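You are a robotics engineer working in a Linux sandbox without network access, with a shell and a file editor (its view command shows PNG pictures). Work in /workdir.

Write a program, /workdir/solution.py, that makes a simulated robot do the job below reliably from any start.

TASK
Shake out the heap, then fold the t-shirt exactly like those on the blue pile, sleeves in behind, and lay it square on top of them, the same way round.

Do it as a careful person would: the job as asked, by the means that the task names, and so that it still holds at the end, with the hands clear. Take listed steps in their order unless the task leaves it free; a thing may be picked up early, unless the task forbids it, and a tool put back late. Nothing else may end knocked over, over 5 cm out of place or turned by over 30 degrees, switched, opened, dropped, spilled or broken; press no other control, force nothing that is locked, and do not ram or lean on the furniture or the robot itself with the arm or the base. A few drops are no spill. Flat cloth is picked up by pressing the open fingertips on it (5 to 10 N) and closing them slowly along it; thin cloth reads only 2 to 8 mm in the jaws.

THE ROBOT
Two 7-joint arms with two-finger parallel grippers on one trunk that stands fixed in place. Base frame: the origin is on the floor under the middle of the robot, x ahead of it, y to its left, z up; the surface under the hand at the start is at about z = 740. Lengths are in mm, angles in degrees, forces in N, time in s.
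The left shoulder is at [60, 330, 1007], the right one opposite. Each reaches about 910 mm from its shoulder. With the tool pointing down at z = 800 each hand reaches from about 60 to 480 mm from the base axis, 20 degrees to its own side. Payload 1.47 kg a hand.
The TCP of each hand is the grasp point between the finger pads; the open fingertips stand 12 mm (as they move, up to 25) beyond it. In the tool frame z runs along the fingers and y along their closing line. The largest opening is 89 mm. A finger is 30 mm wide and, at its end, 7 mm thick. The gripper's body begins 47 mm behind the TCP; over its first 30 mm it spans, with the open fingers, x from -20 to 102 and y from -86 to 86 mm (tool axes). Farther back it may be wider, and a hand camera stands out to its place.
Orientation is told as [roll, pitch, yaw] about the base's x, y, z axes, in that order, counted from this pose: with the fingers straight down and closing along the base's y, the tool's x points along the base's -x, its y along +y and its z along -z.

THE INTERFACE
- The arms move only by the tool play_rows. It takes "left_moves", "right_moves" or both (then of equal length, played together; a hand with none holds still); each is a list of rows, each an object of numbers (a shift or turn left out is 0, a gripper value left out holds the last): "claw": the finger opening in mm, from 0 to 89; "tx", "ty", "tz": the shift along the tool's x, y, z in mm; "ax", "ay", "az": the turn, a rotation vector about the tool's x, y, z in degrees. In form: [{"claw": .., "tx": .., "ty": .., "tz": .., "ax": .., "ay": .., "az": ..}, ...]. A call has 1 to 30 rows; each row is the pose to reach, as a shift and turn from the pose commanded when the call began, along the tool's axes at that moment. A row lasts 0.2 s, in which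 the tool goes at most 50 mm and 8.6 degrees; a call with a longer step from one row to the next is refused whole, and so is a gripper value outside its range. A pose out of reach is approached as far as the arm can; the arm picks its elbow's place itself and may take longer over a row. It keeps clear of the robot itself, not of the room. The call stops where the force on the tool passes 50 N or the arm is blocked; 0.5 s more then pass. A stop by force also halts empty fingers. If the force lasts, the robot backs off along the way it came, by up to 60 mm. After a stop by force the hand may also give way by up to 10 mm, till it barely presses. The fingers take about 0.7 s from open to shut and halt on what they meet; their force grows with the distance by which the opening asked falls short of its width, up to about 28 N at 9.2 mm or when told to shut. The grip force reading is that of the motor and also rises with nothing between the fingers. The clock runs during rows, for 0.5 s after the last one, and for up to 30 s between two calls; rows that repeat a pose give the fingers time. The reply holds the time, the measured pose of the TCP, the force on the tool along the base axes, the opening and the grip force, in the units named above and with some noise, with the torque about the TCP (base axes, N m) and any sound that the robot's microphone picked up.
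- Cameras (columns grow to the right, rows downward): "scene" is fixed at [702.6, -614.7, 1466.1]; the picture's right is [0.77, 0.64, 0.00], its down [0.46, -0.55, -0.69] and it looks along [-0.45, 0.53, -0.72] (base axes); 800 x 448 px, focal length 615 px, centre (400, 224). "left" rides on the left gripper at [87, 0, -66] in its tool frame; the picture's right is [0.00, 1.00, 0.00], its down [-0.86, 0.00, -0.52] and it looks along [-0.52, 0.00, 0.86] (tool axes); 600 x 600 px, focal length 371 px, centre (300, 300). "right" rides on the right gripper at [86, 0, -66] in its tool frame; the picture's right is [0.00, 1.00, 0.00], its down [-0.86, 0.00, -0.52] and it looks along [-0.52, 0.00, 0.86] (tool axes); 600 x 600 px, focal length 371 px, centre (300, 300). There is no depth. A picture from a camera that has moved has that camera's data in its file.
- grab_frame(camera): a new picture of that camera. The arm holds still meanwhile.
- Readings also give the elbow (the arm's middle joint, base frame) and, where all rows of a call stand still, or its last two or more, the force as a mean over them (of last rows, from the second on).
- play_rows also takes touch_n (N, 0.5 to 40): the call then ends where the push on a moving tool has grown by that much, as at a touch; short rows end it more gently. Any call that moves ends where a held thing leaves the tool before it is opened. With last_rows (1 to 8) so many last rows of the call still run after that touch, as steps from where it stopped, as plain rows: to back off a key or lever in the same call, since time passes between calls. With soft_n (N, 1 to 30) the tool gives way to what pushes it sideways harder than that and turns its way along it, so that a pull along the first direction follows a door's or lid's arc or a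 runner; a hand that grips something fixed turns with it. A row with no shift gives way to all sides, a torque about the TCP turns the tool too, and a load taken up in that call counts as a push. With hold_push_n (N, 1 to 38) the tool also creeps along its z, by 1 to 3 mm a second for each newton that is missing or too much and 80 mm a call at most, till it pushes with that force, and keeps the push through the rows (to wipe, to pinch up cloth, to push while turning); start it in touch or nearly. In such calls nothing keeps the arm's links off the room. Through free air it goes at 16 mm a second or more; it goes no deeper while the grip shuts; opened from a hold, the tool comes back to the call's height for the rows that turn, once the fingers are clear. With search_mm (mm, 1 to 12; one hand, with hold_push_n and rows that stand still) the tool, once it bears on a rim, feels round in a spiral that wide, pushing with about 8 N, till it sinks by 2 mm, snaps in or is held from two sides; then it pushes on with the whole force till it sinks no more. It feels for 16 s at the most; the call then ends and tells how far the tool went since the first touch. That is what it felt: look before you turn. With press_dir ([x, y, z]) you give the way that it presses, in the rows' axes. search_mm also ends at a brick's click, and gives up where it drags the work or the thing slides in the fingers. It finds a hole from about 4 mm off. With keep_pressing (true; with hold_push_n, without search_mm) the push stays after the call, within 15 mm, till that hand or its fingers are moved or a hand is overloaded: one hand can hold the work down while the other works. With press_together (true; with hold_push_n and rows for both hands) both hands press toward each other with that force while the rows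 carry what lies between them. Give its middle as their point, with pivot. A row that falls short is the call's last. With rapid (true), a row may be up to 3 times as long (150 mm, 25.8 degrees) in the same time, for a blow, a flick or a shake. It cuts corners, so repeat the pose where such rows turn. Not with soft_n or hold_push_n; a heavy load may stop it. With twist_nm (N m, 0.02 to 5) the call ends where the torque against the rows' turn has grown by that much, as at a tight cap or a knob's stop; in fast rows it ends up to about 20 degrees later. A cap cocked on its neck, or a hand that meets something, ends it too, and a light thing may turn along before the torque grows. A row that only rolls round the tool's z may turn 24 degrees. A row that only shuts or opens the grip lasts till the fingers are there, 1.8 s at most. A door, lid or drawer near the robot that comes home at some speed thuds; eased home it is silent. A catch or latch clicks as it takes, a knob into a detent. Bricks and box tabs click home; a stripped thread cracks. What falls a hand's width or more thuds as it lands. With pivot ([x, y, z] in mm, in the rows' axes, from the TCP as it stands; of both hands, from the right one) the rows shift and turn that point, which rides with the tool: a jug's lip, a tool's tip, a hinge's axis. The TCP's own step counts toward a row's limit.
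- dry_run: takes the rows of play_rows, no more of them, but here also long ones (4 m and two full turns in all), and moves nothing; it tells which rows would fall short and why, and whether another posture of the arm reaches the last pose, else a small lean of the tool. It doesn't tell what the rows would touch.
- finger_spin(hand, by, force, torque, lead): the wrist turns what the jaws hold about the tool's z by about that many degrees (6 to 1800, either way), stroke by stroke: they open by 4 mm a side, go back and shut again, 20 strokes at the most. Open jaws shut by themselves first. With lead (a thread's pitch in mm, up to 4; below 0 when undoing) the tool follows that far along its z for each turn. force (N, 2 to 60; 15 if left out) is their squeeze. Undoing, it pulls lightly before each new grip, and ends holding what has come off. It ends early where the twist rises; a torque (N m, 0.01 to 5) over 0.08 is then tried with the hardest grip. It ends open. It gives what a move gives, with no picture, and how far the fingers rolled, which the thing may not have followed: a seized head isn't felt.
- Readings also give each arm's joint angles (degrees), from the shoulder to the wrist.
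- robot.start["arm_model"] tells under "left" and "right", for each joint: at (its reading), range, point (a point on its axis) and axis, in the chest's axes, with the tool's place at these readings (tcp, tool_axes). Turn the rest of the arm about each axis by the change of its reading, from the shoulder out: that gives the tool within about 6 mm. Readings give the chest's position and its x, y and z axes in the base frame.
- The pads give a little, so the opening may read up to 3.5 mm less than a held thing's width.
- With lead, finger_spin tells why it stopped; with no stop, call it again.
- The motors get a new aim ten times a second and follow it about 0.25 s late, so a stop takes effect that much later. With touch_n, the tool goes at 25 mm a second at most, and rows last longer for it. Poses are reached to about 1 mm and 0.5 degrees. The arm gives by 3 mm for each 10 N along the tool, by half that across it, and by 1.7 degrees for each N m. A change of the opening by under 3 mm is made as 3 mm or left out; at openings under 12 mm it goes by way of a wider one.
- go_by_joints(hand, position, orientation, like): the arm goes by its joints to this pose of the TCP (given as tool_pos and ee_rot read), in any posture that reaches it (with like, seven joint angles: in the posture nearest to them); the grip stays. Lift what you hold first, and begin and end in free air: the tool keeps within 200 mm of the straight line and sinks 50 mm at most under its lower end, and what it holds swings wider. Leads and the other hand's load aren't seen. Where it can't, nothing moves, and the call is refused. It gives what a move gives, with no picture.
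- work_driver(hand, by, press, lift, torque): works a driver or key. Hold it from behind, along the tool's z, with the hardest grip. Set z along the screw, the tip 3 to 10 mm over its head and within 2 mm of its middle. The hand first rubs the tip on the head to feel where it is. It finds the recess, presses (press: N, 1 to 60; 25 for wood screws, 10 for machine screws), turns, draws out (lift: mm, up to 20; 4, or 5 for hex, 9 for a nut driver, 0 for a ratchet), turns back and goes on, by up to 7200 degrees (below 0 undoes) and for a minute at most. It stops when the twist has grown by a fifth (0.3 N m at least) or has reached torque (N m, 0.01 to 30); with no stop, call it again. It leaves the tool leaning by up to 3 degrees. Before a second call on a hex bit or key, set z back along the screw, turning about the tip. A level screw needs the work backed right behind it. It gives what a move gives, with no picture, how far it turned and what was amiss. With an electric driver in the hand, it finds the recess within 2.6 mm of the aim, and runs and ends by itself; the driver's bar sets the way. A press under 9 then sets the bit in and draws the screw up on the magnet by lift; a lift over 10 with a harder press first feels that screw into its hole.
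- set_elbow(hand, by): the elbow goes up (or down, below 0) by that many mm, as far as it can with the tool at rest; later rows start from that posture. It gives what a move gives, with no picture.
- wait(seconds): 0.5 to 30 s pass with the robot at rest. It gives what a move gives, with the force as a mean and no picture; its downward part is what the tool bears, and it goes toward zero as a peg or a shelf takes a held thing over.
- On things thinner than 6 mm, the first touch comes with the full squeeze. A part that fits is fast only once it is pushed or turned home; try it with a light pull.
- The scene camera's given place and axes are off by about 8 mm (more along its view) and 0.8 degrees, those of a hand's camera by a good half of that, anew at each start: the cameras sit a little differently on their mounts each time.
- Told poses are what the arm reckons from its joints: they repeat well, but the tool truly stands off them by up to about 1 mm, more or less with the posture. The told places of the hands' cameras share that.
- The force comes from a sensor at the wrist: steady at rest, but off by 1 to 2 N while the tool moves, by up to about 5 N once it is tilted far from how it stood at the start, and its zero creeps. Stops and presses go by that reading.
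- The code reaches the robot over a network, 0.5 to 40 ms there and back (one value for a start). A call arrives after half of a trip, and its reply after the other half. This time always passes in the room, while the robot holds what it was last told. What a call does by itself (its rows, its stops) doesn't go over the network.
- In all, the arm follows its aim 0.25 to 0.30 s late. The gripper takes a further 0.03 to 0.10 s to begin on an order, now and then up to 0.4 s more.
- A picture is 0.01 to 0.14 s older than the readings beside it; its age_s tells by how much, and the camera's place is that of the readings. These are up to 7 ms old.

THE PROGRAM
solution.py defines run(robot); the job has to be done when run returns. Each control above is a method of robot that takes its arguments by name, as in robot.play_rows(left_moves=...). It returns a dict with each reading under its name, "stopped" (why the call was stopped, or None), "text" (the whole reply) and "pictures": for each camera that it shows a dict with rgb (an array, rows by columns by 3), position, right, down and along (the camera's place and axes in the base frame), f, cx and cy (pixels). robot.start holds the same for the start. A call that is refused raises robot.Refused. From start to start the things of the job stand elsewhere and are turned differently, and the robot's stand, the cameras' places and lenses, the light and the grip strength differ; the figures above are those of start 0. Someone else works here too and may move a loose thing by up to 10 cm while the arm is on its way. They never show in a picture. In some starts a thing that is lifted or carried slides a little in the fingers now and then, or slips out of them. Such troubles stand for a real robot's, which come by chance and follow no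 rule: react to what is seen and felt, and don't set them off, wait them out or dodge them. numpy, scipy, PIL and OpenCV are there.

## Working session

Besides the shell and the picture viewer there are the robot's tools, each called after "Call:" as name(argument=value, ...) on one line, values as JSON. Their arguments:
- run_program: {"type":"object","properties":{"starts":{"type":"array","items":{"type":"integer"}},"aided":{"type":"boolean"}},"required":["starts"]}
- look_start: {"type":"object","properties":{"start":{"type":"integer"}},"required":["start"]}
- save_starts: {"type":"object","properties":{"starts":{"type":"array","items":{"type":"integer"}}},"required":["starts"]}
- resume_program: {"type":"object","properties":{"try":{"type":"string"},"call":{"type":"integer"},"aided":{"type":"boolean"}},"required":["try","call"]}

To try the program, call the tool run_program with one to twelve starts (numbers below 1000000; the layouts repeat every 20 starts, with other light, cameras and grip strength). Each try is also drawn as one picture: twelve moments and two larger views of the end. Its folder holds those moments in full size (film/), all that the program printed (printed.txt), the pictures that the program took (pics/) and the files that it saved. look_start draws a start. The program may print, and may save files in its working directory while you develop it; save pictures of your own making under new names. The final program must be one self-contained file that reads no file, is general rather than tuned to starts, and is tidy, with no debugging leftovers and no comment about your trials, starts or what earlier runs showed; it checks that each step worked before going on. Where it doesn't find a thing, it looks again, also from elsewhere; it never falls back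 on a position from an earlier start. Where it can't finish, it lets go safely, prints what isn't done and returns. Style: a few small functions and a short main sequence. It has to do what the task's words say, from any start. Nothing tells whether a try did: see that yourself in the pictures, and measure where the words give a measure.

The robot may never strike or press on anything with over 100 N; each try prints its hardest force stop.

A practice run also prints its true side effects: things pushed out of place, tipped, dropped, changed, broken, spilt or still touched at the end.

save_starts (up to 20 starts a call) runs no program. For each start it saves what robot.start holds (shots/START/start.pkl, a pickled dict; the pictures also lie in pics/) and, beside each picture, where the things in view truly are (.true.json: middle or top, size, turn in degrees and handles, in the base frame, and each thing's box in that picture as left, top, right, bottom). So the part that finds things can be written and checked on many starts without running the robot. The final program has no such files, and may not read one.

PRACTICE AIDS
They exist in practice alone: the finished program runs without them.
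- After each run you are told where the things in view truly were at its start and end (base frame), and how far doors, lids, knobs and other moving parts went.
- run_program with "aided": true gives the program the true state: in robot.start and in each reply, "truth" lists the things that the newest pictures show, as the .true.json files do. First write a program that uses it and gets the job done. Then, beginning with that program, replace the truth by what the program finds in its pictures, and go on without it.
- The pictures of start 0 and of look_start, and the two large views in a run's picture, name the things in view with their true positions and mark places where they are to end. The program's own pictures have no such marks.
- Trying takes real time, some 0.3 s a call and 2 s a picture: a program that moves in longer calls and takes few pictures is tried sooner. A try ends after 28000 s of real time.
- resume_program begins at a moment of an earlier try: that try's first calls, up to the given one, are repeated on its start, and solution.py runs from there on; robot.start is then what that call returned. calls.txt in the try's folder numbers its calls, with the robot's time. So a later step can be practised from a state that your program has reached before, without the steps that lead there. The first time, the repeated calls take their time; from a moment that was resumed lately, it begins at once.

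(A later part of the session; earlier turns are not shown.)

View /tmp/a.png

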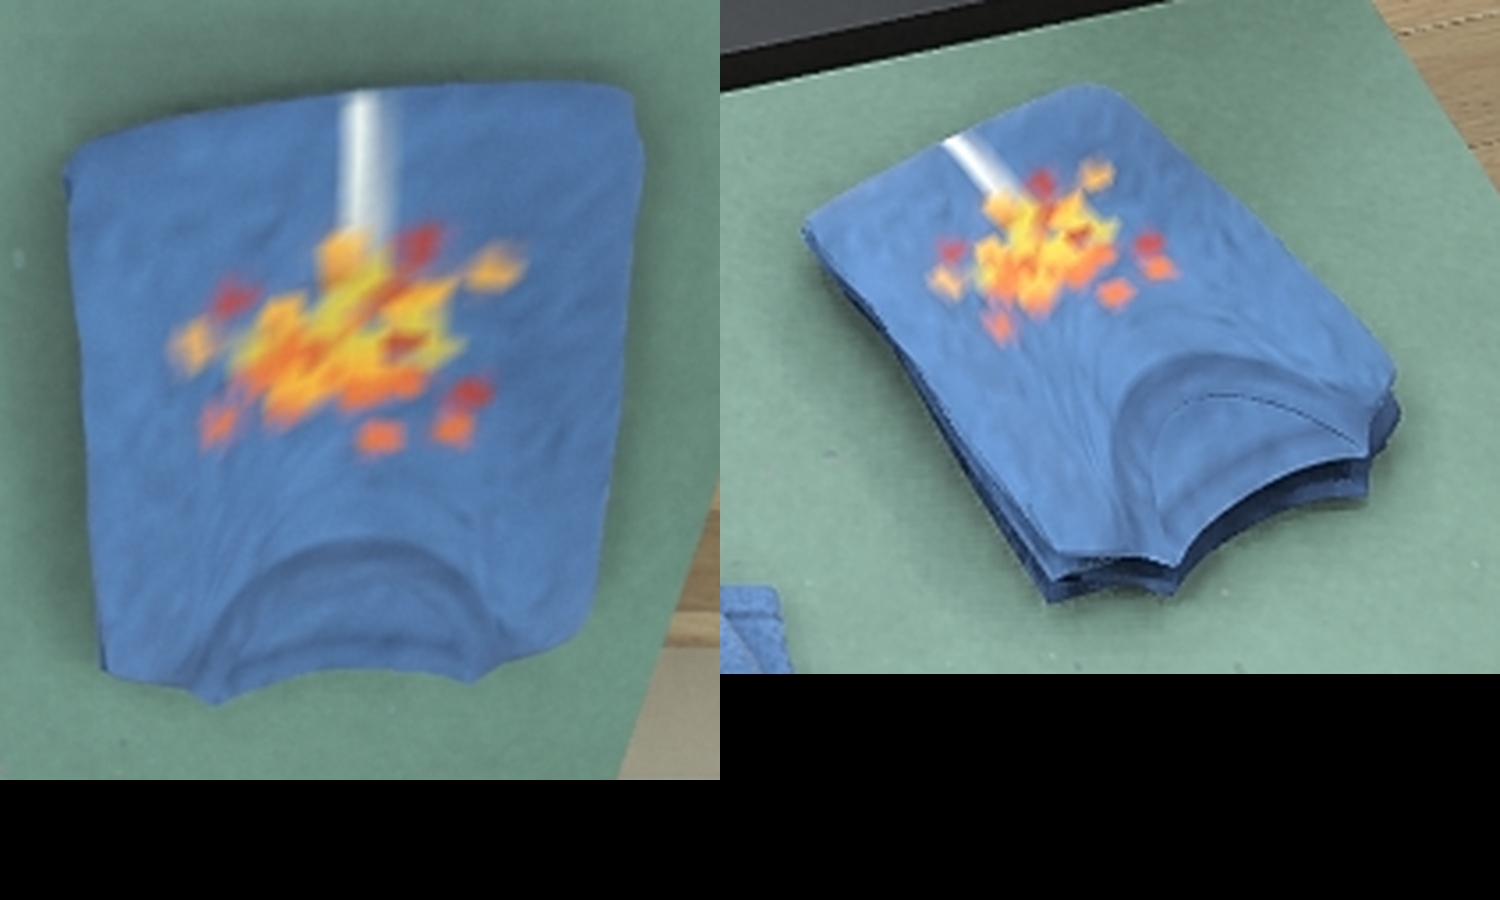

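```bash
mkdir -p /workdir/dev && cd /workdir && cat > dev/base.py <<'EOF'
import time
import numpy as np
import cv2
from scipy.spatial.transform import Rotation as Rot, Slerp

R0 = np.diag([-1.0, 1.0, -1.0])
HANDS = ("left", "right")

def rpy(roll=0, pitch=0, yaw=0):
    return Rot.from_euler("xyz", [roll, pitch, yaw], degrees=True).as_matrix() @ R0

def to_rpy(R):
    return Rot.from_matrix(R @ R0).as_euler("xyz", degrees=True)

class Bot:
    def __init__(self, robot):
        self.r = robot
        self.last = robot.start
        self.cmd = {h: self.pose(h) for h in HANDS}
        self.t0 = time.time()

    def pose(self, h):
        return np.array(self.last[h + "_tool_pos"], float), rpy(*self.last[h + "_ee_rot"])

    def note(self, what):
        l = self.last
        print(f"[{time.time()-self.t0:6.0f}s sim {l['time_s']:.1f}] {what} stop={l['stopped']} pics={list(l.get('pictures',{}))}")
        for h in HANDS:
            print("    ", h, l[h+"_tool_pos"], l[h+"_ee_rot"], "F", l[h+"_wrist_force"], "w", l[h+"_gripper_width"], "g", l[h+"_grasp_force"])

    def play(self, paths, **kw):
        """paths: hand -> list of (p, R, claw)"""
        n = max(len(p) for p in paths.values())
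        for a in range(0, n, 30):
            args = {}
            for h, path in paths.items():
                p0, Rr = self.pose(h)
                rows = []
                for i in range(a, min(n, a + 30)):
                    p, R, claw = path[min(i, len(path) - 1)]
                    t = Rr.T @ (p - p0)
                    v = Rot.from_matrix(Rr.T @ R).as_rotvec(degrees=True)
                    row = dict(zip(("tx", "ty", "tz", "ax", "ay", "az"), map(float, (*t, *v))))
                    if claw is not None:
                        row["claw"] = float(claw)
                    rows.append(row)
                args[h + "_moves"] = rows
            self.last = self.r.play_rows(**args, **kw)
            if self.last["stopped"]:
                break
        return self.last

    def go(self, step=45, turn=8, claw=None, **goals):
        kw = {k: goals.pop(k) for k in list(goals) if k not in HANDS}
        n = 1
        for h, (p, R) in goals.items():
            p0, Rr = self.pose(h)
            n = max(n, int(np.ceil(np.linalg.norm(np.array(p) - p0) / step)), int(np.ceil(np.degrees(Rot.from_matrix(Rr.T @ R).magnitude()) / turn)))
        paths = {}
        for h, (p, R) in goals.items():
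            p0, Rr = self.pose(h)
            v = Rot.from_matrix(Rr.T @ R).as_rotvec()
            paths[h] = [(p0 + (np.array(p) - p0) * i / n, Rr @ Rot.from_rotvec(v * i / n).as_matrix(), claw) for i in range(1, n + 1)]
        self.play(paths, **kw)
        self.note("go")
        return self.last

    def grip(self, h, claw, rows=1, **kw):
        p, R = self.pose(h)
        w = self.last[h + "_gripper_width"]
        self.play({h: [(p, R, min(89, max(0, w + (claw - w) * i / rows))) for i in range(1, rows + 1)]}, **kw)
        self.note("grip")

    def look(self, cam):
        self.last = self.r.grab_frame(camera=cam)
        self.note("look " + cam)
        return self.last["pictures"][cam]
EOF
cat dev/base.py > solution.py; cat >> solution.py <<'EOF'

def run(robot):
    import os
    print(os.getcwd(), os.listdir('.'), os.cpu_count())
    b = Bot(robot)
    print(robot.start.get("truth"))
    b.go(right=([450, -420, 1250], rpy(0, 20, 0)), left=([400, 100, 1250], rpy(0, 20, 0)))
    print(b.last["text"])
    b.look("right"); b.look("left")
    print(b.last["text"])
    b.go(right=([512, -259, 900], rpy(0, 0, 0)))
    b.go(right=([512, -259, 800], rpy(0, 0, 0)))
    b.grip("right", 0)
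    b.go(right=([512, -300, 1300], rpy(0, 0, 0)))
    b.go(left=([450, 100, 1050], rpy(-60, 0, 0)))
    b.look("left"); b.look("scene")
    print(b.last.get("truth"))
EOF
```

```text
(no output)
```

Call:
run_program(starts=[0], aided=true)

```text
start 0: the program crashed; ended at 2 s after 2 calls; force stops 0; side effects: none; picture: runs/003_start0/film.png
truly, at the start (base frame, mm): blue painting t-shirt middle [512.0, -259.0, 772.0], its own corners (two of the hem, then the upper outer ends) [[591.0, -254.0, 741.0], [519.0, -263.0, 741.0], [463.0, -161.0, 741.0], [567.0, -336.0, 741.0]], the middle of its top edge [428.0, -237.0, 745.0], 21% lying open; folded painting t-shirt middle [370.0, 54.0, 771.0], turned -113.0 degrees; folded painting t-shirt middle [379.0, 58.0, 750.0], turned -116.0 degrees; washing basket middle [769.0, 73.0, 782.0], turned 86.0 degrees
truly, at the end (base frame, mm): blue painting t-shirt middle [512.0, -259.0, 772.0], its own corners (two of the hem, then the upper outer ends) [[591.0, -254.0, 741.0], [519.0, -263.0, 741.0], [463.0, -161.0, 741.0], [567.0, -336.0, 741.0]], the middle of its top edge [428.0, -237.0, 745.0], 21% lying open
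.0, -259.0, 772.0], 'corners': [[414.0, -215.0, 742.0], [583.0, -358.0, 744.0], [613.0, -310.0, 744.0], [465.0, -142.0, 748.0]], 'top_z': 851.0, 'own_corners': [[591.0, -254.0, 741.0], [519.0, -263.0, 741.0], [463.0, -161.0, 741.0], [567.0, -336.0, 741.0]], 'lies_open': 0.21, 'neck': [428.0, -237.0, 745.0]}, {'name': 'folded painting t-shirt', 'centre': [370.0, 54.0, 771.0], 'size': [189.0, 229.0, 21.0], 'yaw': -113.0, 'tilt': 0, 'foot_top_z': [761.0, 782.0]}, {'name': 'folded painting t-shirt', 'centre': [379.0, 58.0, 750.0], 'size': [189.0, 229.0, 21.0], 'yaw': -116.0, 'tilt': 0, 'foot_top_z': [738.0, 762.0]}, {'name': 'washing basket', 'centre': [769.0, 73.0, 782.0], 'size': [230.0, 300.0, 85.0], 'yaw': 86.0, 'tilt': 0, 'foot_top_z': [740.0, 825.0]}]
[     1s sim 2.3] go stop=None pics=[]
     left [400.1, 99.7, 1249.9] [-0.1, 19.9, -0.1] F [-0.5, 0.0, 0.6] w 88.8 g 0.1
     right [450.0, -420.6, 1249.7] [-0.3, 20.0, -0.1] F [0.3, -0.2, 0.2] w 88.8 g 0.2
time_s: 2.3
left_tool_pos: [400.1, 99.7, 1249.9]
left_ee_rot: [-0.1, 19.9, -0.1]
left_wrist_force: [-0.5, 0.0, 0.6]
left_wrist_torque: [0.02, -0.08, 0.0]
left_gripper_width: 88.8
left_grasp_force: 0.1
left_joint angles: [24.2, 21.6, 5.2, 37.6, 11.5, 137.8, -143.3]
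left_elbow: [201.1, 262.0, 1260.0]
right_tool_pos: [450.0, -420.6, 1249.7]
right_ee_rot: [-0.3, 20.0, -0.1]
right_wrist_force: [0.3, -0.2, 0.2]
right_wrist_torque: [0.01, 0.03, -0.01]
right_gripper_width: 88.8
right_grasp_force: 0.2
right_joint angles: [-23.9, 27.7, 35.5, 29.1, -22.1, 146.0, 174.8]
right_elbow: [231.9, -373.0, 1247.0]
left joints allow a turn about the tool's z of: [30.0, -330.0]
right joints allow a turn about the tool's z of: [0.0, -360.0]
chest position: [0.1, -0.0, 1007.0]
chest axes: [[1.0, 0.0002, 0.0], [-0.0002, 1.0, 0.0001], [0.0, -0.0001, 1.0]]
Traceback (most recent call last):
  File "solution.py", line 86, in run
    b.look("right"); b.look("left")
    ~~~~~~^^^^^^^^^
  File "solution.py", line 76, in look
    self.note("look " + cam)
    ~~~~~~~~~^^^^^^^^^^^^^^^
  File "solution.py", line 27, in note
    print(f"[{time.time()-self.t0:6.0f}s sim {l['time_s']:.1f}] {what} stop={l['stopped']} pics={list(l.get('pictures',{}))}")
                                              ~^^^^^^^^^^
KeyError: 'time_s'
```

```bash
cd /workdir && python3 - <<'EOF'
s=open('dev/base.py').read()
s=s.replace('''        self.last = self.r.grab_frame(camera=cam)
        self.note("look " + cam)
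        return self.last["pictures"][cam]
''','''        got = self.r.grab_frame(camera=cam)
        print(f"[{time.time()-self.t0:6.0f}s] look", cam, list(got))
        self.truth = got.get("truth")
        return got["pictures"][cam]
''')
open('dev/base.py','w').write(s)
EOF
cat dev/base.py > solution.py; cat >> solution.py <<'EOF'

def run(robot):
    import os
    print(os.getcwd(), os.listdir('.'), os.cpu_count())
    b = Bot(robot)
    b.go(right=([450, -420, 1250], rpy(0, 20, 0)), left=([400, 100, 1250], rpy(0, 20, 0)))
    b.look("right"); b.look("left")
    b.go(right=([512, -259, 900], rpy(0, 0, 0)))
    b.go(right=([512, -259, 800], rpy(0, 0, 0)))
    b.grip("right", 0)
    b.go(right=([512, -300, 1300], rpy(0, 0, 0)))
    b.go(left=([450, 100, 1050], rpy(-60, 0, 0)))
    b.look("left"); b.look("scene")
    print(b.truth)
EOF
```

```text
(no output)
```

Call:
run_program(starts=[0], aided=true)

```text
start 0: the program ran to its end; ended at 16 s after 10 calls; force stops 0; side effects: class shirt is still touched; picture: runs/004_start0/film.png
truly, at the start (base frame, mm): blue painting t-shirt middle [512.0, -259.0, 772.0], its own corners (two of the hem, then the upper outer ends) [[591.0, -254.0, 741.0], [519.0, -263.0, 741.0], [463.0, -161.0, 741.0], [567.0, -336.0, 741.0]], the middle of its top edge [428.0, -237.0, 745.0], 21% lying open; folded painting t-shirt middle [370.0, 54.0, 771.0], turned -113.0 degrees; folded painting t-shirt middle [379.0, 58.0, 750.0], turned -116.0 degrees; washing basket middle [769.0, 73.0, 782.0], turned 86.0 degrees
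truly, at the end (base frame, mm): blue painting t-shirt middle [514.0, -299.0, 1222.0], its own corners (two of the hem, then the upper outer ends) [[586.0, -268.0, 1154.0], [541.0, -288.0, 1197.0], [440.0, -248.0, 1158.0], [563.0, -327.0, 1059.0]], the middle of its top edge [419.0, -303.0, 1198.0], 13% lying open; folded painting t-shirt middle [370.0, 54.0, 771.0], turned -113.0 degrees; folded painting t-shirt middle [379.0, 58.0, 750.0], turned -116.0 degrees; washing basket middle [769.0, 73.0, 782.0], turned 86.0 degrees
/workdir/runs/004_start0 ['.link', 'solution.py', 'printed.txt', 'pics'] 2
[     1s sim 2.3] go stop=None pics=[]
     left [400.1, 99.7, 1249.9] [-0.1, 19.9, -0.1] F [-0.5, 0.0, 0.6] w 88.8 g 0.1
     right [450.0, -420.6, 1249.7] [-0.3, 20.0, -0.1] F [0.3, -0.2, 0.2] w 88.8 g 0.2
[     2s] look right ['stopped', 'text', 'taken', 'truth', 'pictures']
[     3s] look left ['stopped', 'text', 'taken', 'truth', 'pictures']
[     4s sim 6.0] go stop=None pics=[]
     left [399.8, 99.8, 1250.1] [-0.1, 19.9, -0.1] F [-0.3, -0.5, 0.1] w 88.8 g 0.1
     right [511.9, -257.2, 900.4] [0.3, 0.1, 0.0] F [0.0, 0.1, 0.2] w 88.8 g 0.2
[     7s sim 7.2] go stop=None pics=[]
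     left [399.7, 99.8, 1250.2] [-0.1, 19.8, -0.1] F [0.0, -0.5, 0.3] w 88.8 g 0.1
     right [512.0, -259.8, 800.5] [-0.1, 0.0, 0.0] F [0.2, 0.2, 0.4] w 88.8 g 0.1
[    20s sim 9.8] grip stop=None pics=[]
     left [399.8, 99.7, 1250.1] [-0.1, 19.9, -0.1] F [-0.2, -0.5, 0.5] w 88.8 g 0.0
     right [511.9, -259.8, 800.1] [-0.2, -0.1, 0.0] F [0.1, 0.0, 0.7] w 11.6 g 27.1
[    38s sim 13.0] go stop=None pics=[]
     left [399.9, 99.4, 1250.0] [-0.1, 19.9, -0.1] F [-0.2, -0.6, 0.2] w 88.8 g 0.1
     right [511.5, -299.9, 1287.4] [0.1, -0.1, 0.0] F [-0.1, -0.1, -0.4] w 11.6 g 27.1
[    52s sim 15.5] go stop=None pics=[]
     left [449.6, 100.4, 1050.0] [-59.9, 0.0, -0.2] F [-1.5, 0.9, 1.1] w 88.8 g 0.1
     right [512.3, -299.9, 1287.1] [0.1, -0.2, -0.1] F [0.0, -0.2, -0.2] w 11.6 g 27.3
[    54s] look left ['stopped', 'text', 'taken', 'truth', 'pictures']
[    55s] look scene ['stopped', 'text', 'taken', 'truth', 'pictures']
[{'name': 'blue painting t-shirt', 'centre': [514.0, -299.0, 1222.0], 'corners': [[428.0, -241.0, 1163.0], [417.0, -320.0, 1201.0], [618.0, -307.0, 1124.0], [583.0, -243.0, 1181.0]], 'top_z': 1318.0, 'own_corners': [[586.0, -269.0, 1154.0], [541.0, -288.0, 1197.0], [440.0, -248.0, 1157.0], [563.0, -326.0, 1060.0]], 'lies_open': 0.13, 'neck': [419.0, -304.0, 1198.0]}, {'name': 'folded painting t-shirt', 'centre': [370.0, 54.0, 771.0], 'size': [189.0, 229.0, 21.0], 'yaw': -113.0, 'tilt': 0, 'foot_top_z': [761.0, 782.0]}, {'name': 'folded painting t-shirt', 'centre': [379.0, 58.0, 750.0], 'size': [189.0, 229.0, 21.0], 'yaw': -116.0, 'tilt': 0, 'foot_top_z': [738.0, 762.0]}, {'name': 'washing basket', 'centre': [769.0, 73.0, 782.0], 'size': [230.0, 300.0, 85.0], 'yaw': 86.0, 'tilt': 0, 'foot_top_z': [740.0, 825.0]}]
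```

```bash
cd /workdir; ls runs/004_start0 runs/004_start0/*/; cat runs/004_start0/calls.txt; cat > dev/mont.py <<'EOF'
import sys, glob
from PIL import Image, ImageDraw
def mont(files, out, n=3, w=500):
    ims=[Image.open(f).convert('RGB') for f in files]
    h=max(int(i.height*w/i.width) for i in ims)
    M=Image.new('RGB',(w*n,h*((len(ims)+n-1)//n)))
    for k,(i,f) in enumerate(zip(ims,files)):
        i=i.resize((w,int(i.height*w/i.width)),Image.LANCZOS)
        ImageDraw.Draw(i).text((3,3),'/'.join(f.split('/')[-3:]).replace('/pics','').replace('.png',''),fill=(255,255,0))
        M.paste(i,((k%n)*w,(k//n)*h))
    M.save(out)
if __name__=='__main__':
    mont(sys.argv[3:],'/tmp/m.png',int(sys.argv[1]),int(sys.argv[2]))
EOF
python3 dev/mont.py 2 600 runs/004_start0/pics/00[1-9]*.png runs/004_start0/pics/01*.png 2>/dev/null || python3 dev/mont.py 2 600 runs/004_start0/pics/00[1-9]*.png
```

```text
runs/004_start0:
calls.txt
film
film.png
pics
printed.txt
solution.py

runs/004_start0/film/:
00_0s.png
01_0s.png
02_6s.png
03_6s.png
04_6s.png
05_13s.png
06_13s.png
07_16s.png
08_16s.png
09_16s.png
10_16s.png
11_16s.png

runs/004_start0/pics/:
000_left.json
000_left.png
000_right.json
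000_right.png
000_scene.json
000_scene.png
002_right.json
002_right.png
003_left.json
003_left.png
011_left.json
011_left.png
012_scene.json
012_scene.png
1 2.3 s play_rows
2 2.4 s grab_frame
3 2.4 s grab_frame
4 6.0 s play_rows
5 7.2 s play_rows
6 9.8 s play_rows
7 13.0 s play_rows
8 15.5 s play_rows
9 15.5 s grab_frame
10 15.6 s grab_frame
```

View /workdir/runs/004_start0/film.png

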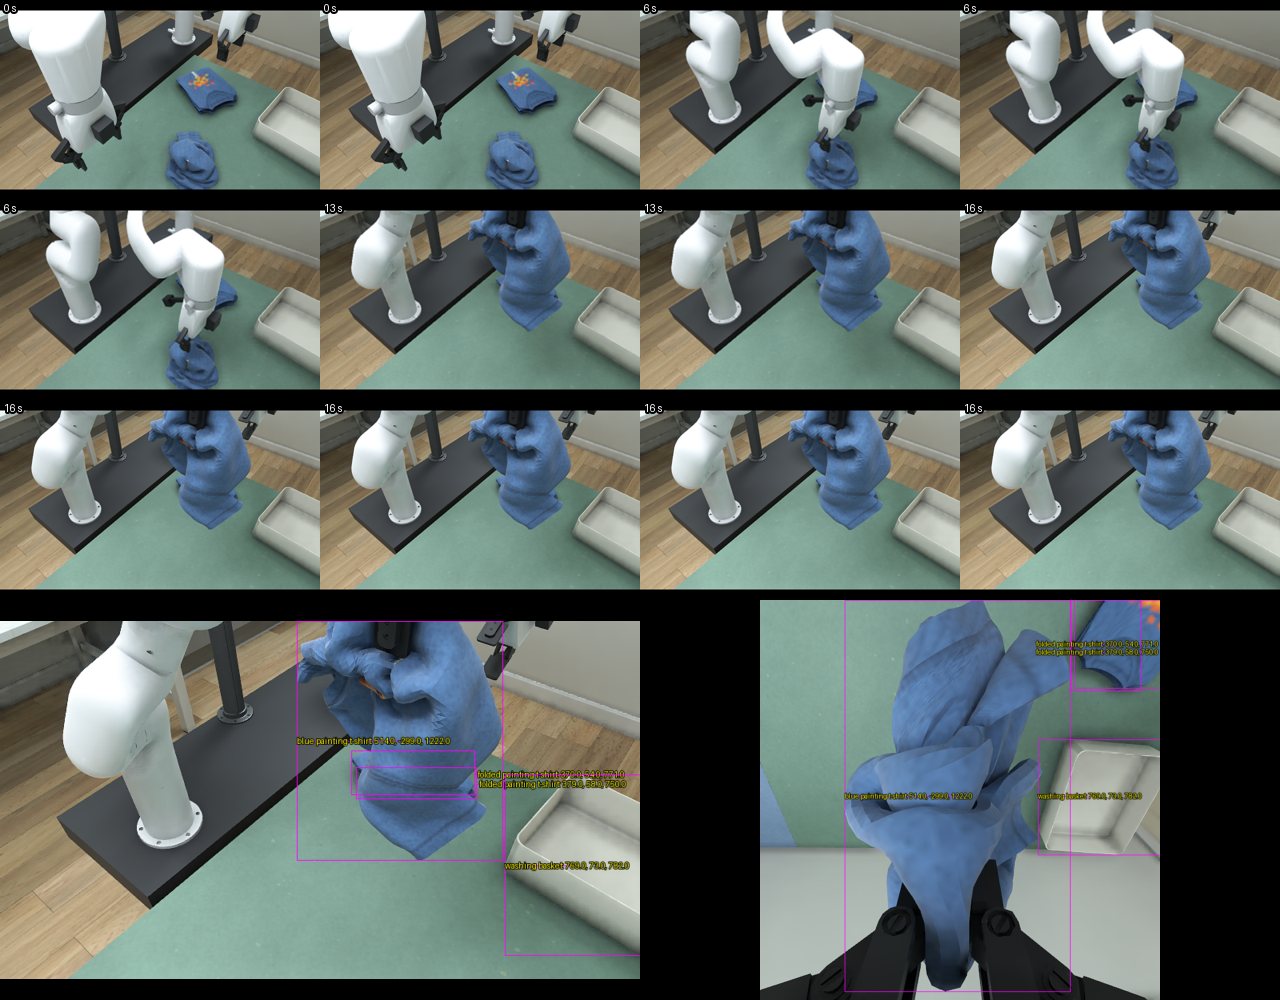

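View /tmp/m.png

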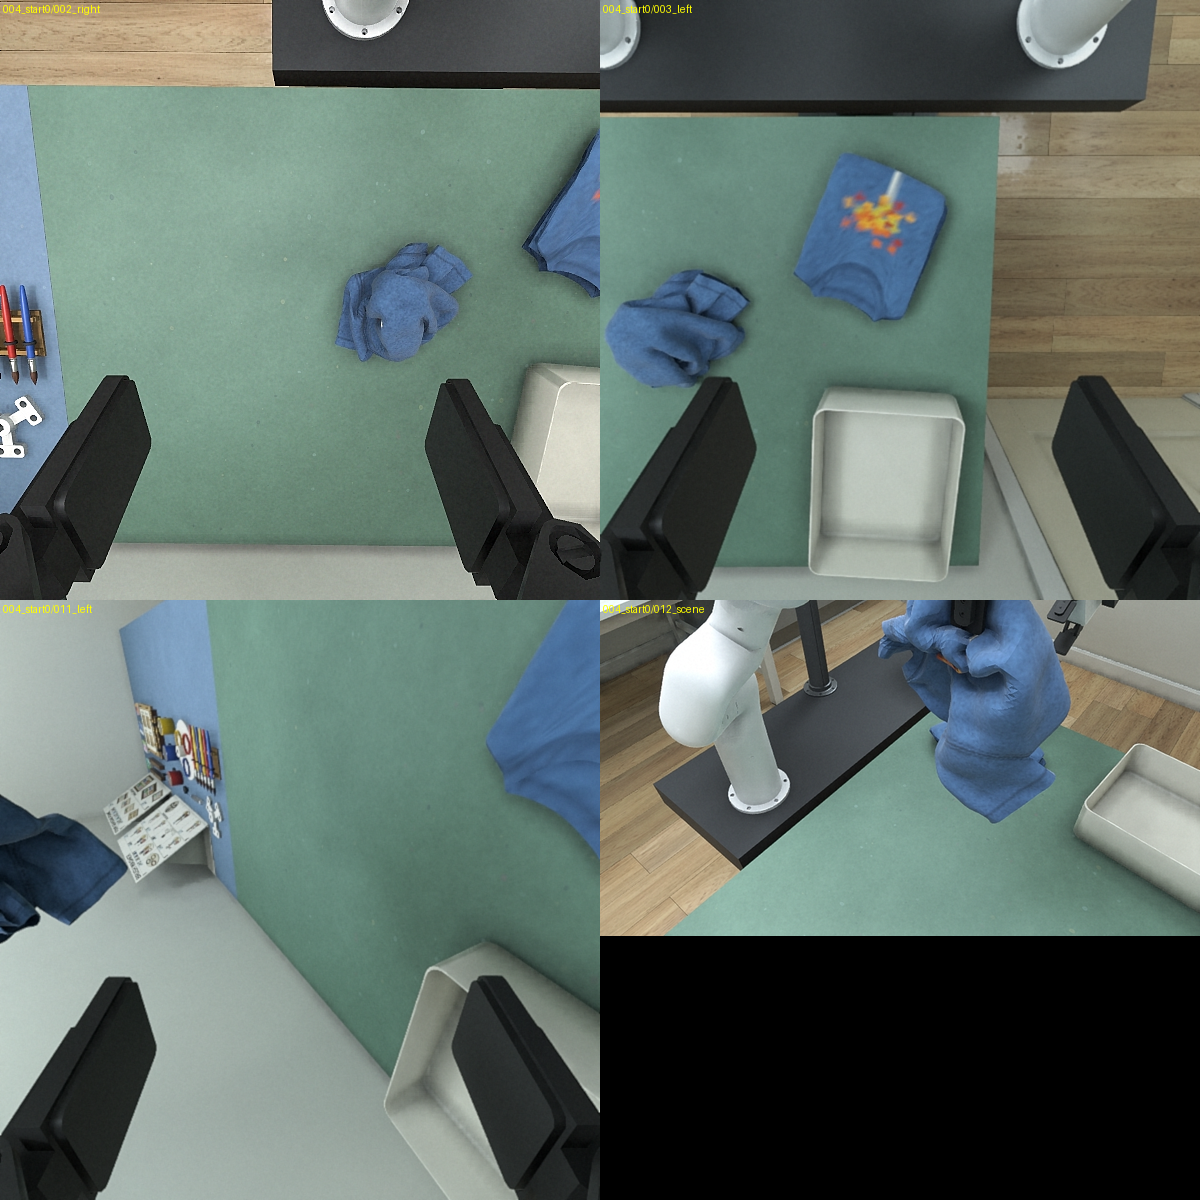

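```bash
cd /workdir; which gcc g++ cc clang tcc; python3 -c "import numba" ; python3 -c "import matplotlib"; python3 -c "import skimage"; python3 -c "import sklearn"; ls $(python3 -c "import site;print(site.getsitepackages()[0])"); cat > dev/kin.py <<'EOF'
import pickle, numpy as np
from scipy.spatial.transform import Rotation as Rot
from scipy.optimize import least_squares
S=pickle.load(open('/workdir/shots/0/start.pkl','rb'))
M=S['arm_model']; CH=np.array([0,0,1007.])
def rod(a,t):
    K=np.array([[0,-a[2],a[1]],[a[2],0,-a[0]],[-a[1],a[0],0]])
    return np.eye(3)+np.sin(t)*K+(1-np.cos(t))*K@K
def fk(h,q,full=False):
    m=M[h]; R=np.eye(3); t=np.zeros(3); pts=[];axs=[]
    for i in range(7):
        a=np.array(m['axis'][i]); a/=np.linalg.norm(a); p=np.array(m['point'][i])
        pts.append(R@p+t+CH); axs.append(R@a)
        Ri=rod(a,np.radians(q[i]-m['at'][i]))
        t=t+R@(p-Ri@p); R=R@Ri
    P=R@np.array(m['tcp'])+t+CH; T=R@np.array(m['tool_axes']).T
    return (P,T,np.array(pts),np.array(axs)) if full else (P,T)
def ik(h,p,R,q0,it=80):
    rg=np.array(M[h]['range']); q=np.array(q0,float)
    for k in range(it):
        P,T,pts,axs=fk(h,q,True)
        e=np.r_[p-P,200*Rot.from_matrix(R@T.T).as_rotvec()]
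        if np.linalg.norm(e)<0.3: break
        J=np.r_[np.cross(axs,P-pts).T,200*axs.T]
        e*=min(1,80/np.linalg.norm(e))
        dq=np.degrees(J.T@np.linalg.solve(J@J.T+100*np.eye(6),e))
        lim=((q+dq<rg[:,0])|(q+dq>rg[:,1]))
        if lim.any():
            J[:,lim]=0; dq=np.degrees(J.T@np.linalg.solve(J@J.T+100*np.eye(6),e))
        q=np.clip(q+dq,rg[:,0],rg[:,1])
    P,T=fk(h,q)
    return q,np.linalg.norm(np.r_[p-P,200*Rot.from_matrix(R@T.T).as_rotvec()])
def ori(az,tilt=0,spin=0):
    """fingers lean by tilt from straight down toward azimuth az; camera on the az side at spin 0"""
    return Rot.from_euler('ZYZ',[az,180-tilt,180-spin],degrees=True).as_matrix()
def seed(h,p):
    sh=np.array([60,330 if h=='left' else -330]); az=np.degrees(np.arctan2(p[1]-sh[1],p[0]-sh[0]))
    return [-az if h=='left' else az,10,0,90,0,80,0],az
if __name__=='__main__':
    print(ori(0).round(2), ori(0,90).round(2))
    for h in ('left','right'):
        P,T=fk(h,[0,10,0,90,0,80,0]); print(h,P,T.round(2))
    for tilt in (0,15,30,45,60,90):
        out=[]
        for z in (750,850,1000,1150,1300,1400,1500):
            ok=[r for r in range(150,1000,20) if ik('right',np.array([60+r,-330,z]),ori(0,tilt),[0,10,0,90,0,80,0])[1]<1]
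            out.append((z,min(ok),max(ok)) if ok else (z,None))
        print(tilt,out)
EOF
python3 dev/kin.py
```

```text
OpenGL
PIL
__pycache__
absl
absl_py-2.2.2.dist-info
etils
etils-1.12.0.dist-info
fsspec
fsspec-2024.12.0.dist-info
glfw
glfw-2.10.0.dist-info
importlib_resources
importlib_resources-6.4.4.dist-info
mujoco
mujoco-3.10.0.dist-info
mujoco.libs
numpy
numpy-2.3.5.dist-info
numpy.libs
pillow-12.3.0.dist-info
pillow.libs
pyopengl-3.1.10.dist-info
scipy
scipy-1.16.1.dist-info
scipy.libs
typing_extensions-4.15.0.dist-info
typing_extensions.py
zipp
zipp-3.21.0.dist-info
[[ 1.  0.  0.]
 [ 0. -1.  0.]
 [ 0.  0. -1.]] [[-0. -0.  1.]
 [ 0. -1.  0.]
 [ 1.  0.  0.]]
left [ 589.19406024  330.06539075 1056.41603692] [[ 1.  0. -0.]
 [ 0. -1.  0.]
 [ 0. -0. -1.]]
right [ 589.36297185 -330.0033192  1056.50556968] [[ 1.  0. -0.]
 [ 0. -1. -0.]
 [-0.  0. -1.]]
0 [(750, 150, 710), (850, 150, 710), (1000, 150, 670), (1150, 150, 590), (1300, 150, 430), (1400, 150, 190), (1500, None)]
15 [(750, 150, 770), (850, 230, 770), (1000, 150, 750), (1150, 150, 670), (1300, 150, 530), (1400, 150, 350), (1500, None)]
30 [(750, 230, 830), (850, 210, 830), (1000, 150, 810), (1150, 150, 750), (1300, 150, 630), (1400, 150, 490), (1500, None)]
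45 [(750, 290, 850), (850, 250, 870), (1000, 150, 850), (1150, 150, 810), (1300, 150, 730), (1400, 150, 610), (1500, 150, 430)]
60 [(750, 230, 870), (850, 330, 890), (1000, 150, 890), (1150, 150, 870), (1300, 150, 790), (1400, 150, 710), (1500, 150, 590)]
90 [(750, 170, 790), (850, 330, 870), (1000, 450, 890), (1150, 150, 890), (1300, 150, 850), (1400, 150, 810), (1500, 150, 730)]which: no gcc in (/usr/local/sbin:/usr/local/bin:/usr/sbin:/usr/bin:/sbin:/bin)
which: no g++ in (/usr/local/sbin:/usr/local/bin:/usr/sbin:/usr/bin:/sbin:/bin)
which: no cc in (/usr/local/sbin:/usr/local/bin:/usr/sbin:/usr/bin:/sbin:/bin)
which: no clang in (/usr/local/sbin:/usr/local/bin:/usr/sbin:/usr/bin:/sbin:/bin)
which: no tcc in (/usr/local/sbin:/usr/local/bin:/usr/sbin:/usr/bin:/sbin:/bin)
Traceback (most recent call last):
  File "<string>", line 1, in <module>
    import numba
ModuleNotFoundError: No module named 'numba'
Traceback (most recent call last):
  File "<string>", line 1, in <module>
    import matplotlib
ModuleNotFoundError: No module named 'matplotlib'
Traceback (most recent call last):
  File "<string>", line 1, in <module>
    import skimage
ModuleNotFoundError: No module named 'skimage'
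Traceback (most recent call last):
  File "<string>", line 1, in <module>
    import sklearn
ModuleNotFoundError: No module named 'sklearn'
```

```bash
cd /workdir && cat > dev/base.py <<'EOF'
import time
import numpy as np
import cv2
from scipy import ndimage as ndi
from scipy.spatial.transform import Rotation as Rot

R0 = np.diag([-1.0, 1.0, -1.0])
HANDS = ("left", "right")
SHOULDER = {"left": np.array([60.0, 330.0]), "right": np.array([60.0, -330.0])}
TABLE = 740.0
X0, Y0, NX, NY, MM = 100.0, -1000.0, 450, 700, 2.0

def rpy(roll=0, pitch=0, yaw=0):
    return Rot.from_euler("xyz", [roll, pitch, yaw], degrees=True).as_matrix() @ R0

def to_rpy(R):
    return Rot.from_matrix(R @ R0).as_euler("xyz", degrees=True)

def ori(az, tilt=0, spin=0):
    return Rot.from_euler("ZYZ", [az, 180 - tilt, 180 - spin], degrees=True).as_matrix()

def heading(v):
    return np.degrees(np.arctan2(v[1], v[0]))

def unit(deg):
    return np.array([np.cos(np.radians(deg)), np.sin(np.radians(deg))])

def wrap(a, period=360):
    return (a + period / 2) % period - period / 2

def at(xy, h):
    return np.array([xy[0], xy[1], TABLE + h])

def project(pic, P):
    d = np.asarray(P, float) - pic["position"]
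    z = np.maximum(d @ pic["along"], 1e-6)
    return pic["cx"] + pic["f"] * (d @ pic["right"]) / z, pic["cy"] + pic["f"] * (d @ pic["down"]) / z

def plan_view(pic, h=4.0):
    i, j = np.mgrid[:NX, :NY]
    u, v = project(pic, np.dstack([X0 + MM * i, Y0 + MM * j, np.full(i.shape, TABLE + h)]))
    return cv2.remap(pic["rgb"], (u - .5).astype("f4"), (v - .5).astype("f4"), cv2.INTER_LINEAR)

def to_xy(ij):
    return np.asarray(ij) * MM + [X0, Y0]

def to_ij(xy):
    return (np.asarray(xy)[..., :2] - [X0, Y0]) / MM

def cloth_mask(img):
    r, g, b = cv2.GaussianBlur(img.astype("f4"), (0, 0), 0.7).transpose(2, 0, 1)
    s = r + g + b + 1
    return ndi.binary_fill_holes(((b - g) / s > 0.05) & (s > 40) | ((r - b) / s > 0.25))

def blob_near(mask, xy):
    lab, n = ndi.label(ndi.binary_opening(mask, iterations=1))
    best = min((k for k in range(1, n + 1) if (lab == k).sum() > 1500), key=lambda k: np.linalg.norm(to_xy(np.argwhere(lab == k)) - xy, axis=1).min())
    return lab == best

class Bot:
    def __init__(self, robot):
        self.r = robot
        self.last = robot.start
        self.t0 = time.time()
        self.n = 0

    def pose(self, h):
        return np.array(self.last[h + "_tool_pos"], float), rpy(*self.last[h + "_ee_rot"])

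    def note(self, what, hands=HANDS):
        l = self.last
        self.n += 1
        print(f"#{self.n} [{time.time()-self.t0:.0f}s sim {l['time_s']:.1f}] {what} stop={l['stopped']}", *[f"| {h[0]} {l[h+'_tool_pos']} F{l[h+'_wrist_force']} w{l[h+'_gripper_width']} g{l[h+'_grasp_force']} j7 {l[h+'_joint angles'][6]}" for h in hands])

    def play(self, paths, tag="play", **kw):
        n = max(len(p) for p in paths.values())
        for a in range(0, n, 30):
            args = {}
            for h, path in paths.items():
                p0, Rr = self.pose(h)
                rows = []
                for i in range(a, min(n, a + 30)):
                    p, R, claw = path[min(i, len(path) - 1)]
                    t = Rr.T @ (p - p0)
                    v = Rot.from_matrix(Rr.T @ R).as_rotvec(degrees=True)
                    row = dict(zip(("tx", "ty", "tz", "ax", "ay", "az"), map(float, (*t, *v))))
                    if claw is not None:
                        row["claw"] = float(claw)
                    rows.append(row)
                args[h + "_moves"] = rows
            self.last = self.r.play_rows(**args, **kw)
            self.note(tag, list(paths))
            if self.last["stopped"]:
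                break
        return self.last

    def move(self, ways, step=45, turn=8, **kw):
        """ways: hand -> list of (p, R or None[, claw]); legs are played together"""
        paths = {h: [] for h in ways}
        cur = {h: self.pose(h) for h in ways}
        for legs in zip(*ways.values()):
            goal = {h: (np.array(l[0], float), cur[h][1] if l[1] is None else l[1], l[2] if len(l) > 2 else None) for h, l in zip(ways, legs)}
            vec = {h: Rot.from_matrix(cur[h][1].T @ goal[h][1]).as_rotvec() for h in ways}
            n = int(np.ceil(max(max(np.linalg.norm(goal[h][0] - cur[h][0]) / step, np.degrees(np.linalg.norm(vec[h])) / turn, 0.5) for h in ways)))
            for h in ways:
                paths[h] += [(cur[h][0] + (goal[h][0] - cur[h][0]) * i / n, cur[h][1] @ Rot.from_rotvec(vec[h] * i / n).as_matrix(), goal[h][2]) for i in range(1, n + 1)]
                cur[h] = goal[h][:2]
        return self.play(paths, "move", **kw)

    def travel(self, h, p, R):
        az = heading(np.array(p[:2]) - SHOULDER[h])
        like = [-az if h == "left" else az, 0, 0, 80, 0, 80, float(wrap(heading(R[:, 0] + R[:, 2] * 0) - az)) * (1 if h == "left" else -1)]
        self.last = self.r.go_by_joints(hand=h, position=[float(v) for v in p], orientation=[float(v) for v in to_rpy(R)], like=[float(v) for v in like])
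        self.note("travel", [h])
        print("    joints", self.last[h + "_joint angles"])

    def grip(self, hands, claw, rows=1, **kw):
        paths = {}
        for h in hands:
            p, R = self.pose(h)
            w = self.last[h + "_gripper_width"]
            paths[h] = [(p, R, min(89, max(0, w + (claw - w) * i / rows))) for i in range(1, rows + 1)]
        self.play(paths, "grip", **kw)

    def look(self, cam):
        got = self.r.grab_frame(camera=cam)
        self.n += 1
        self.truth = next((t for t in got.get("truth") or [] if "own_corners" in t), None)
        print(f"#{self.n} look", cam, self.truth and (self.truth["own_corners"], self.truth["neck"], self.truth["lies_open"], self.truth["top_z"]))
        return got["pictures"][cam]

    def survey(self):
        self.move({"right": [([400, -430, 1330], ori(0, 20), 89)]})
        img = plan_view(self.look("right"))
        out = img.copy()
        if self.truth:
            for k, p in enumerate(self.truth["own_corners"] + [self.truth["neck"]]):
                i, j = to_ij(p).astype(int)
                cv2.circle(out, (int(j), int(i)), 3, [(255, 0, 0), (255, 0, 0), (255, 255, 0), (255, 255, 0), (255, 255, 255)][k], 1)
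        cv2.imwrite(f"plan_{self.n:03d}.png", out[..., ::-1])
        return img

    def shake(self, hands, times=2, amp=120):
        paths = {}
        for h in hands:
            p, R = self.pose(h)
            paths[h] = [(p - [0, 0, amp], R, None), (p - [0, 0, amp], R, None), (p, R, None), (p, R, None)] * times
        self.play(paths, "shake", rapid=True)

    def pinch(self, h, xy, R, width=50, above=50):
        self.move({h: [(at(xy, 160), R, width), (at(xy, above), R)]})
        self.move({h: [(at(xy, 10), R)]}, touch_n=4)
        self.grip([h], 0, rows=8, hold_push_n=7)
EOF
cat dev/base.py > solution.py; cat >> solution.py <<'EOF'

def run(robot):
    b = Bot(robot)
    b.travel("left", [300, 250, 1200], ori(-30, 20))
    b.travel("right", [400, -430, 1330], ori(0, 20))
    img = b.survey()
    t = b.truth
    xy = np.array(t["centre"][:2]); top = t["top_z"] - TABLE
    b.move({"right": [(at(xy, 200), ori(0), 45), (at(xy, top - 15), ori(0))]})
    b.grip(["right"], 0, rows=3)
    for k in range(2):
        b.move({"right": [(at(xy, 200), None), ([450, -280, 1400], ori(0, 45))]})
        b.shake(["right"], 3)
        b.look("scene")
        b.move({"right": [([450, -250, 1250], ori(0, 20)), (at([450, -760], 50), ori(0, 0))]})
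        b.grip(["right"], 89)
        b.move({"right": [(at([450, -760], 200), None)]})
        img = b.survey()
        m = blob_near(cloth_mask(img), np.array([450, -550]))
        P = to_xy(np.argwhere(m))
        tip = P[np.argmax(P[:, 1])]
        near = P[np.linalg.norm(P - tip, axis=1) < 40].mean(0)
        xy = tip + 20 * (near - tip) / np.linalg.norm(near - tip)
        print("tip", tip, xy)
        if k == 0:
            b.pinch("right", xy, ori(0))
EOF
```

```text
(no output)
```

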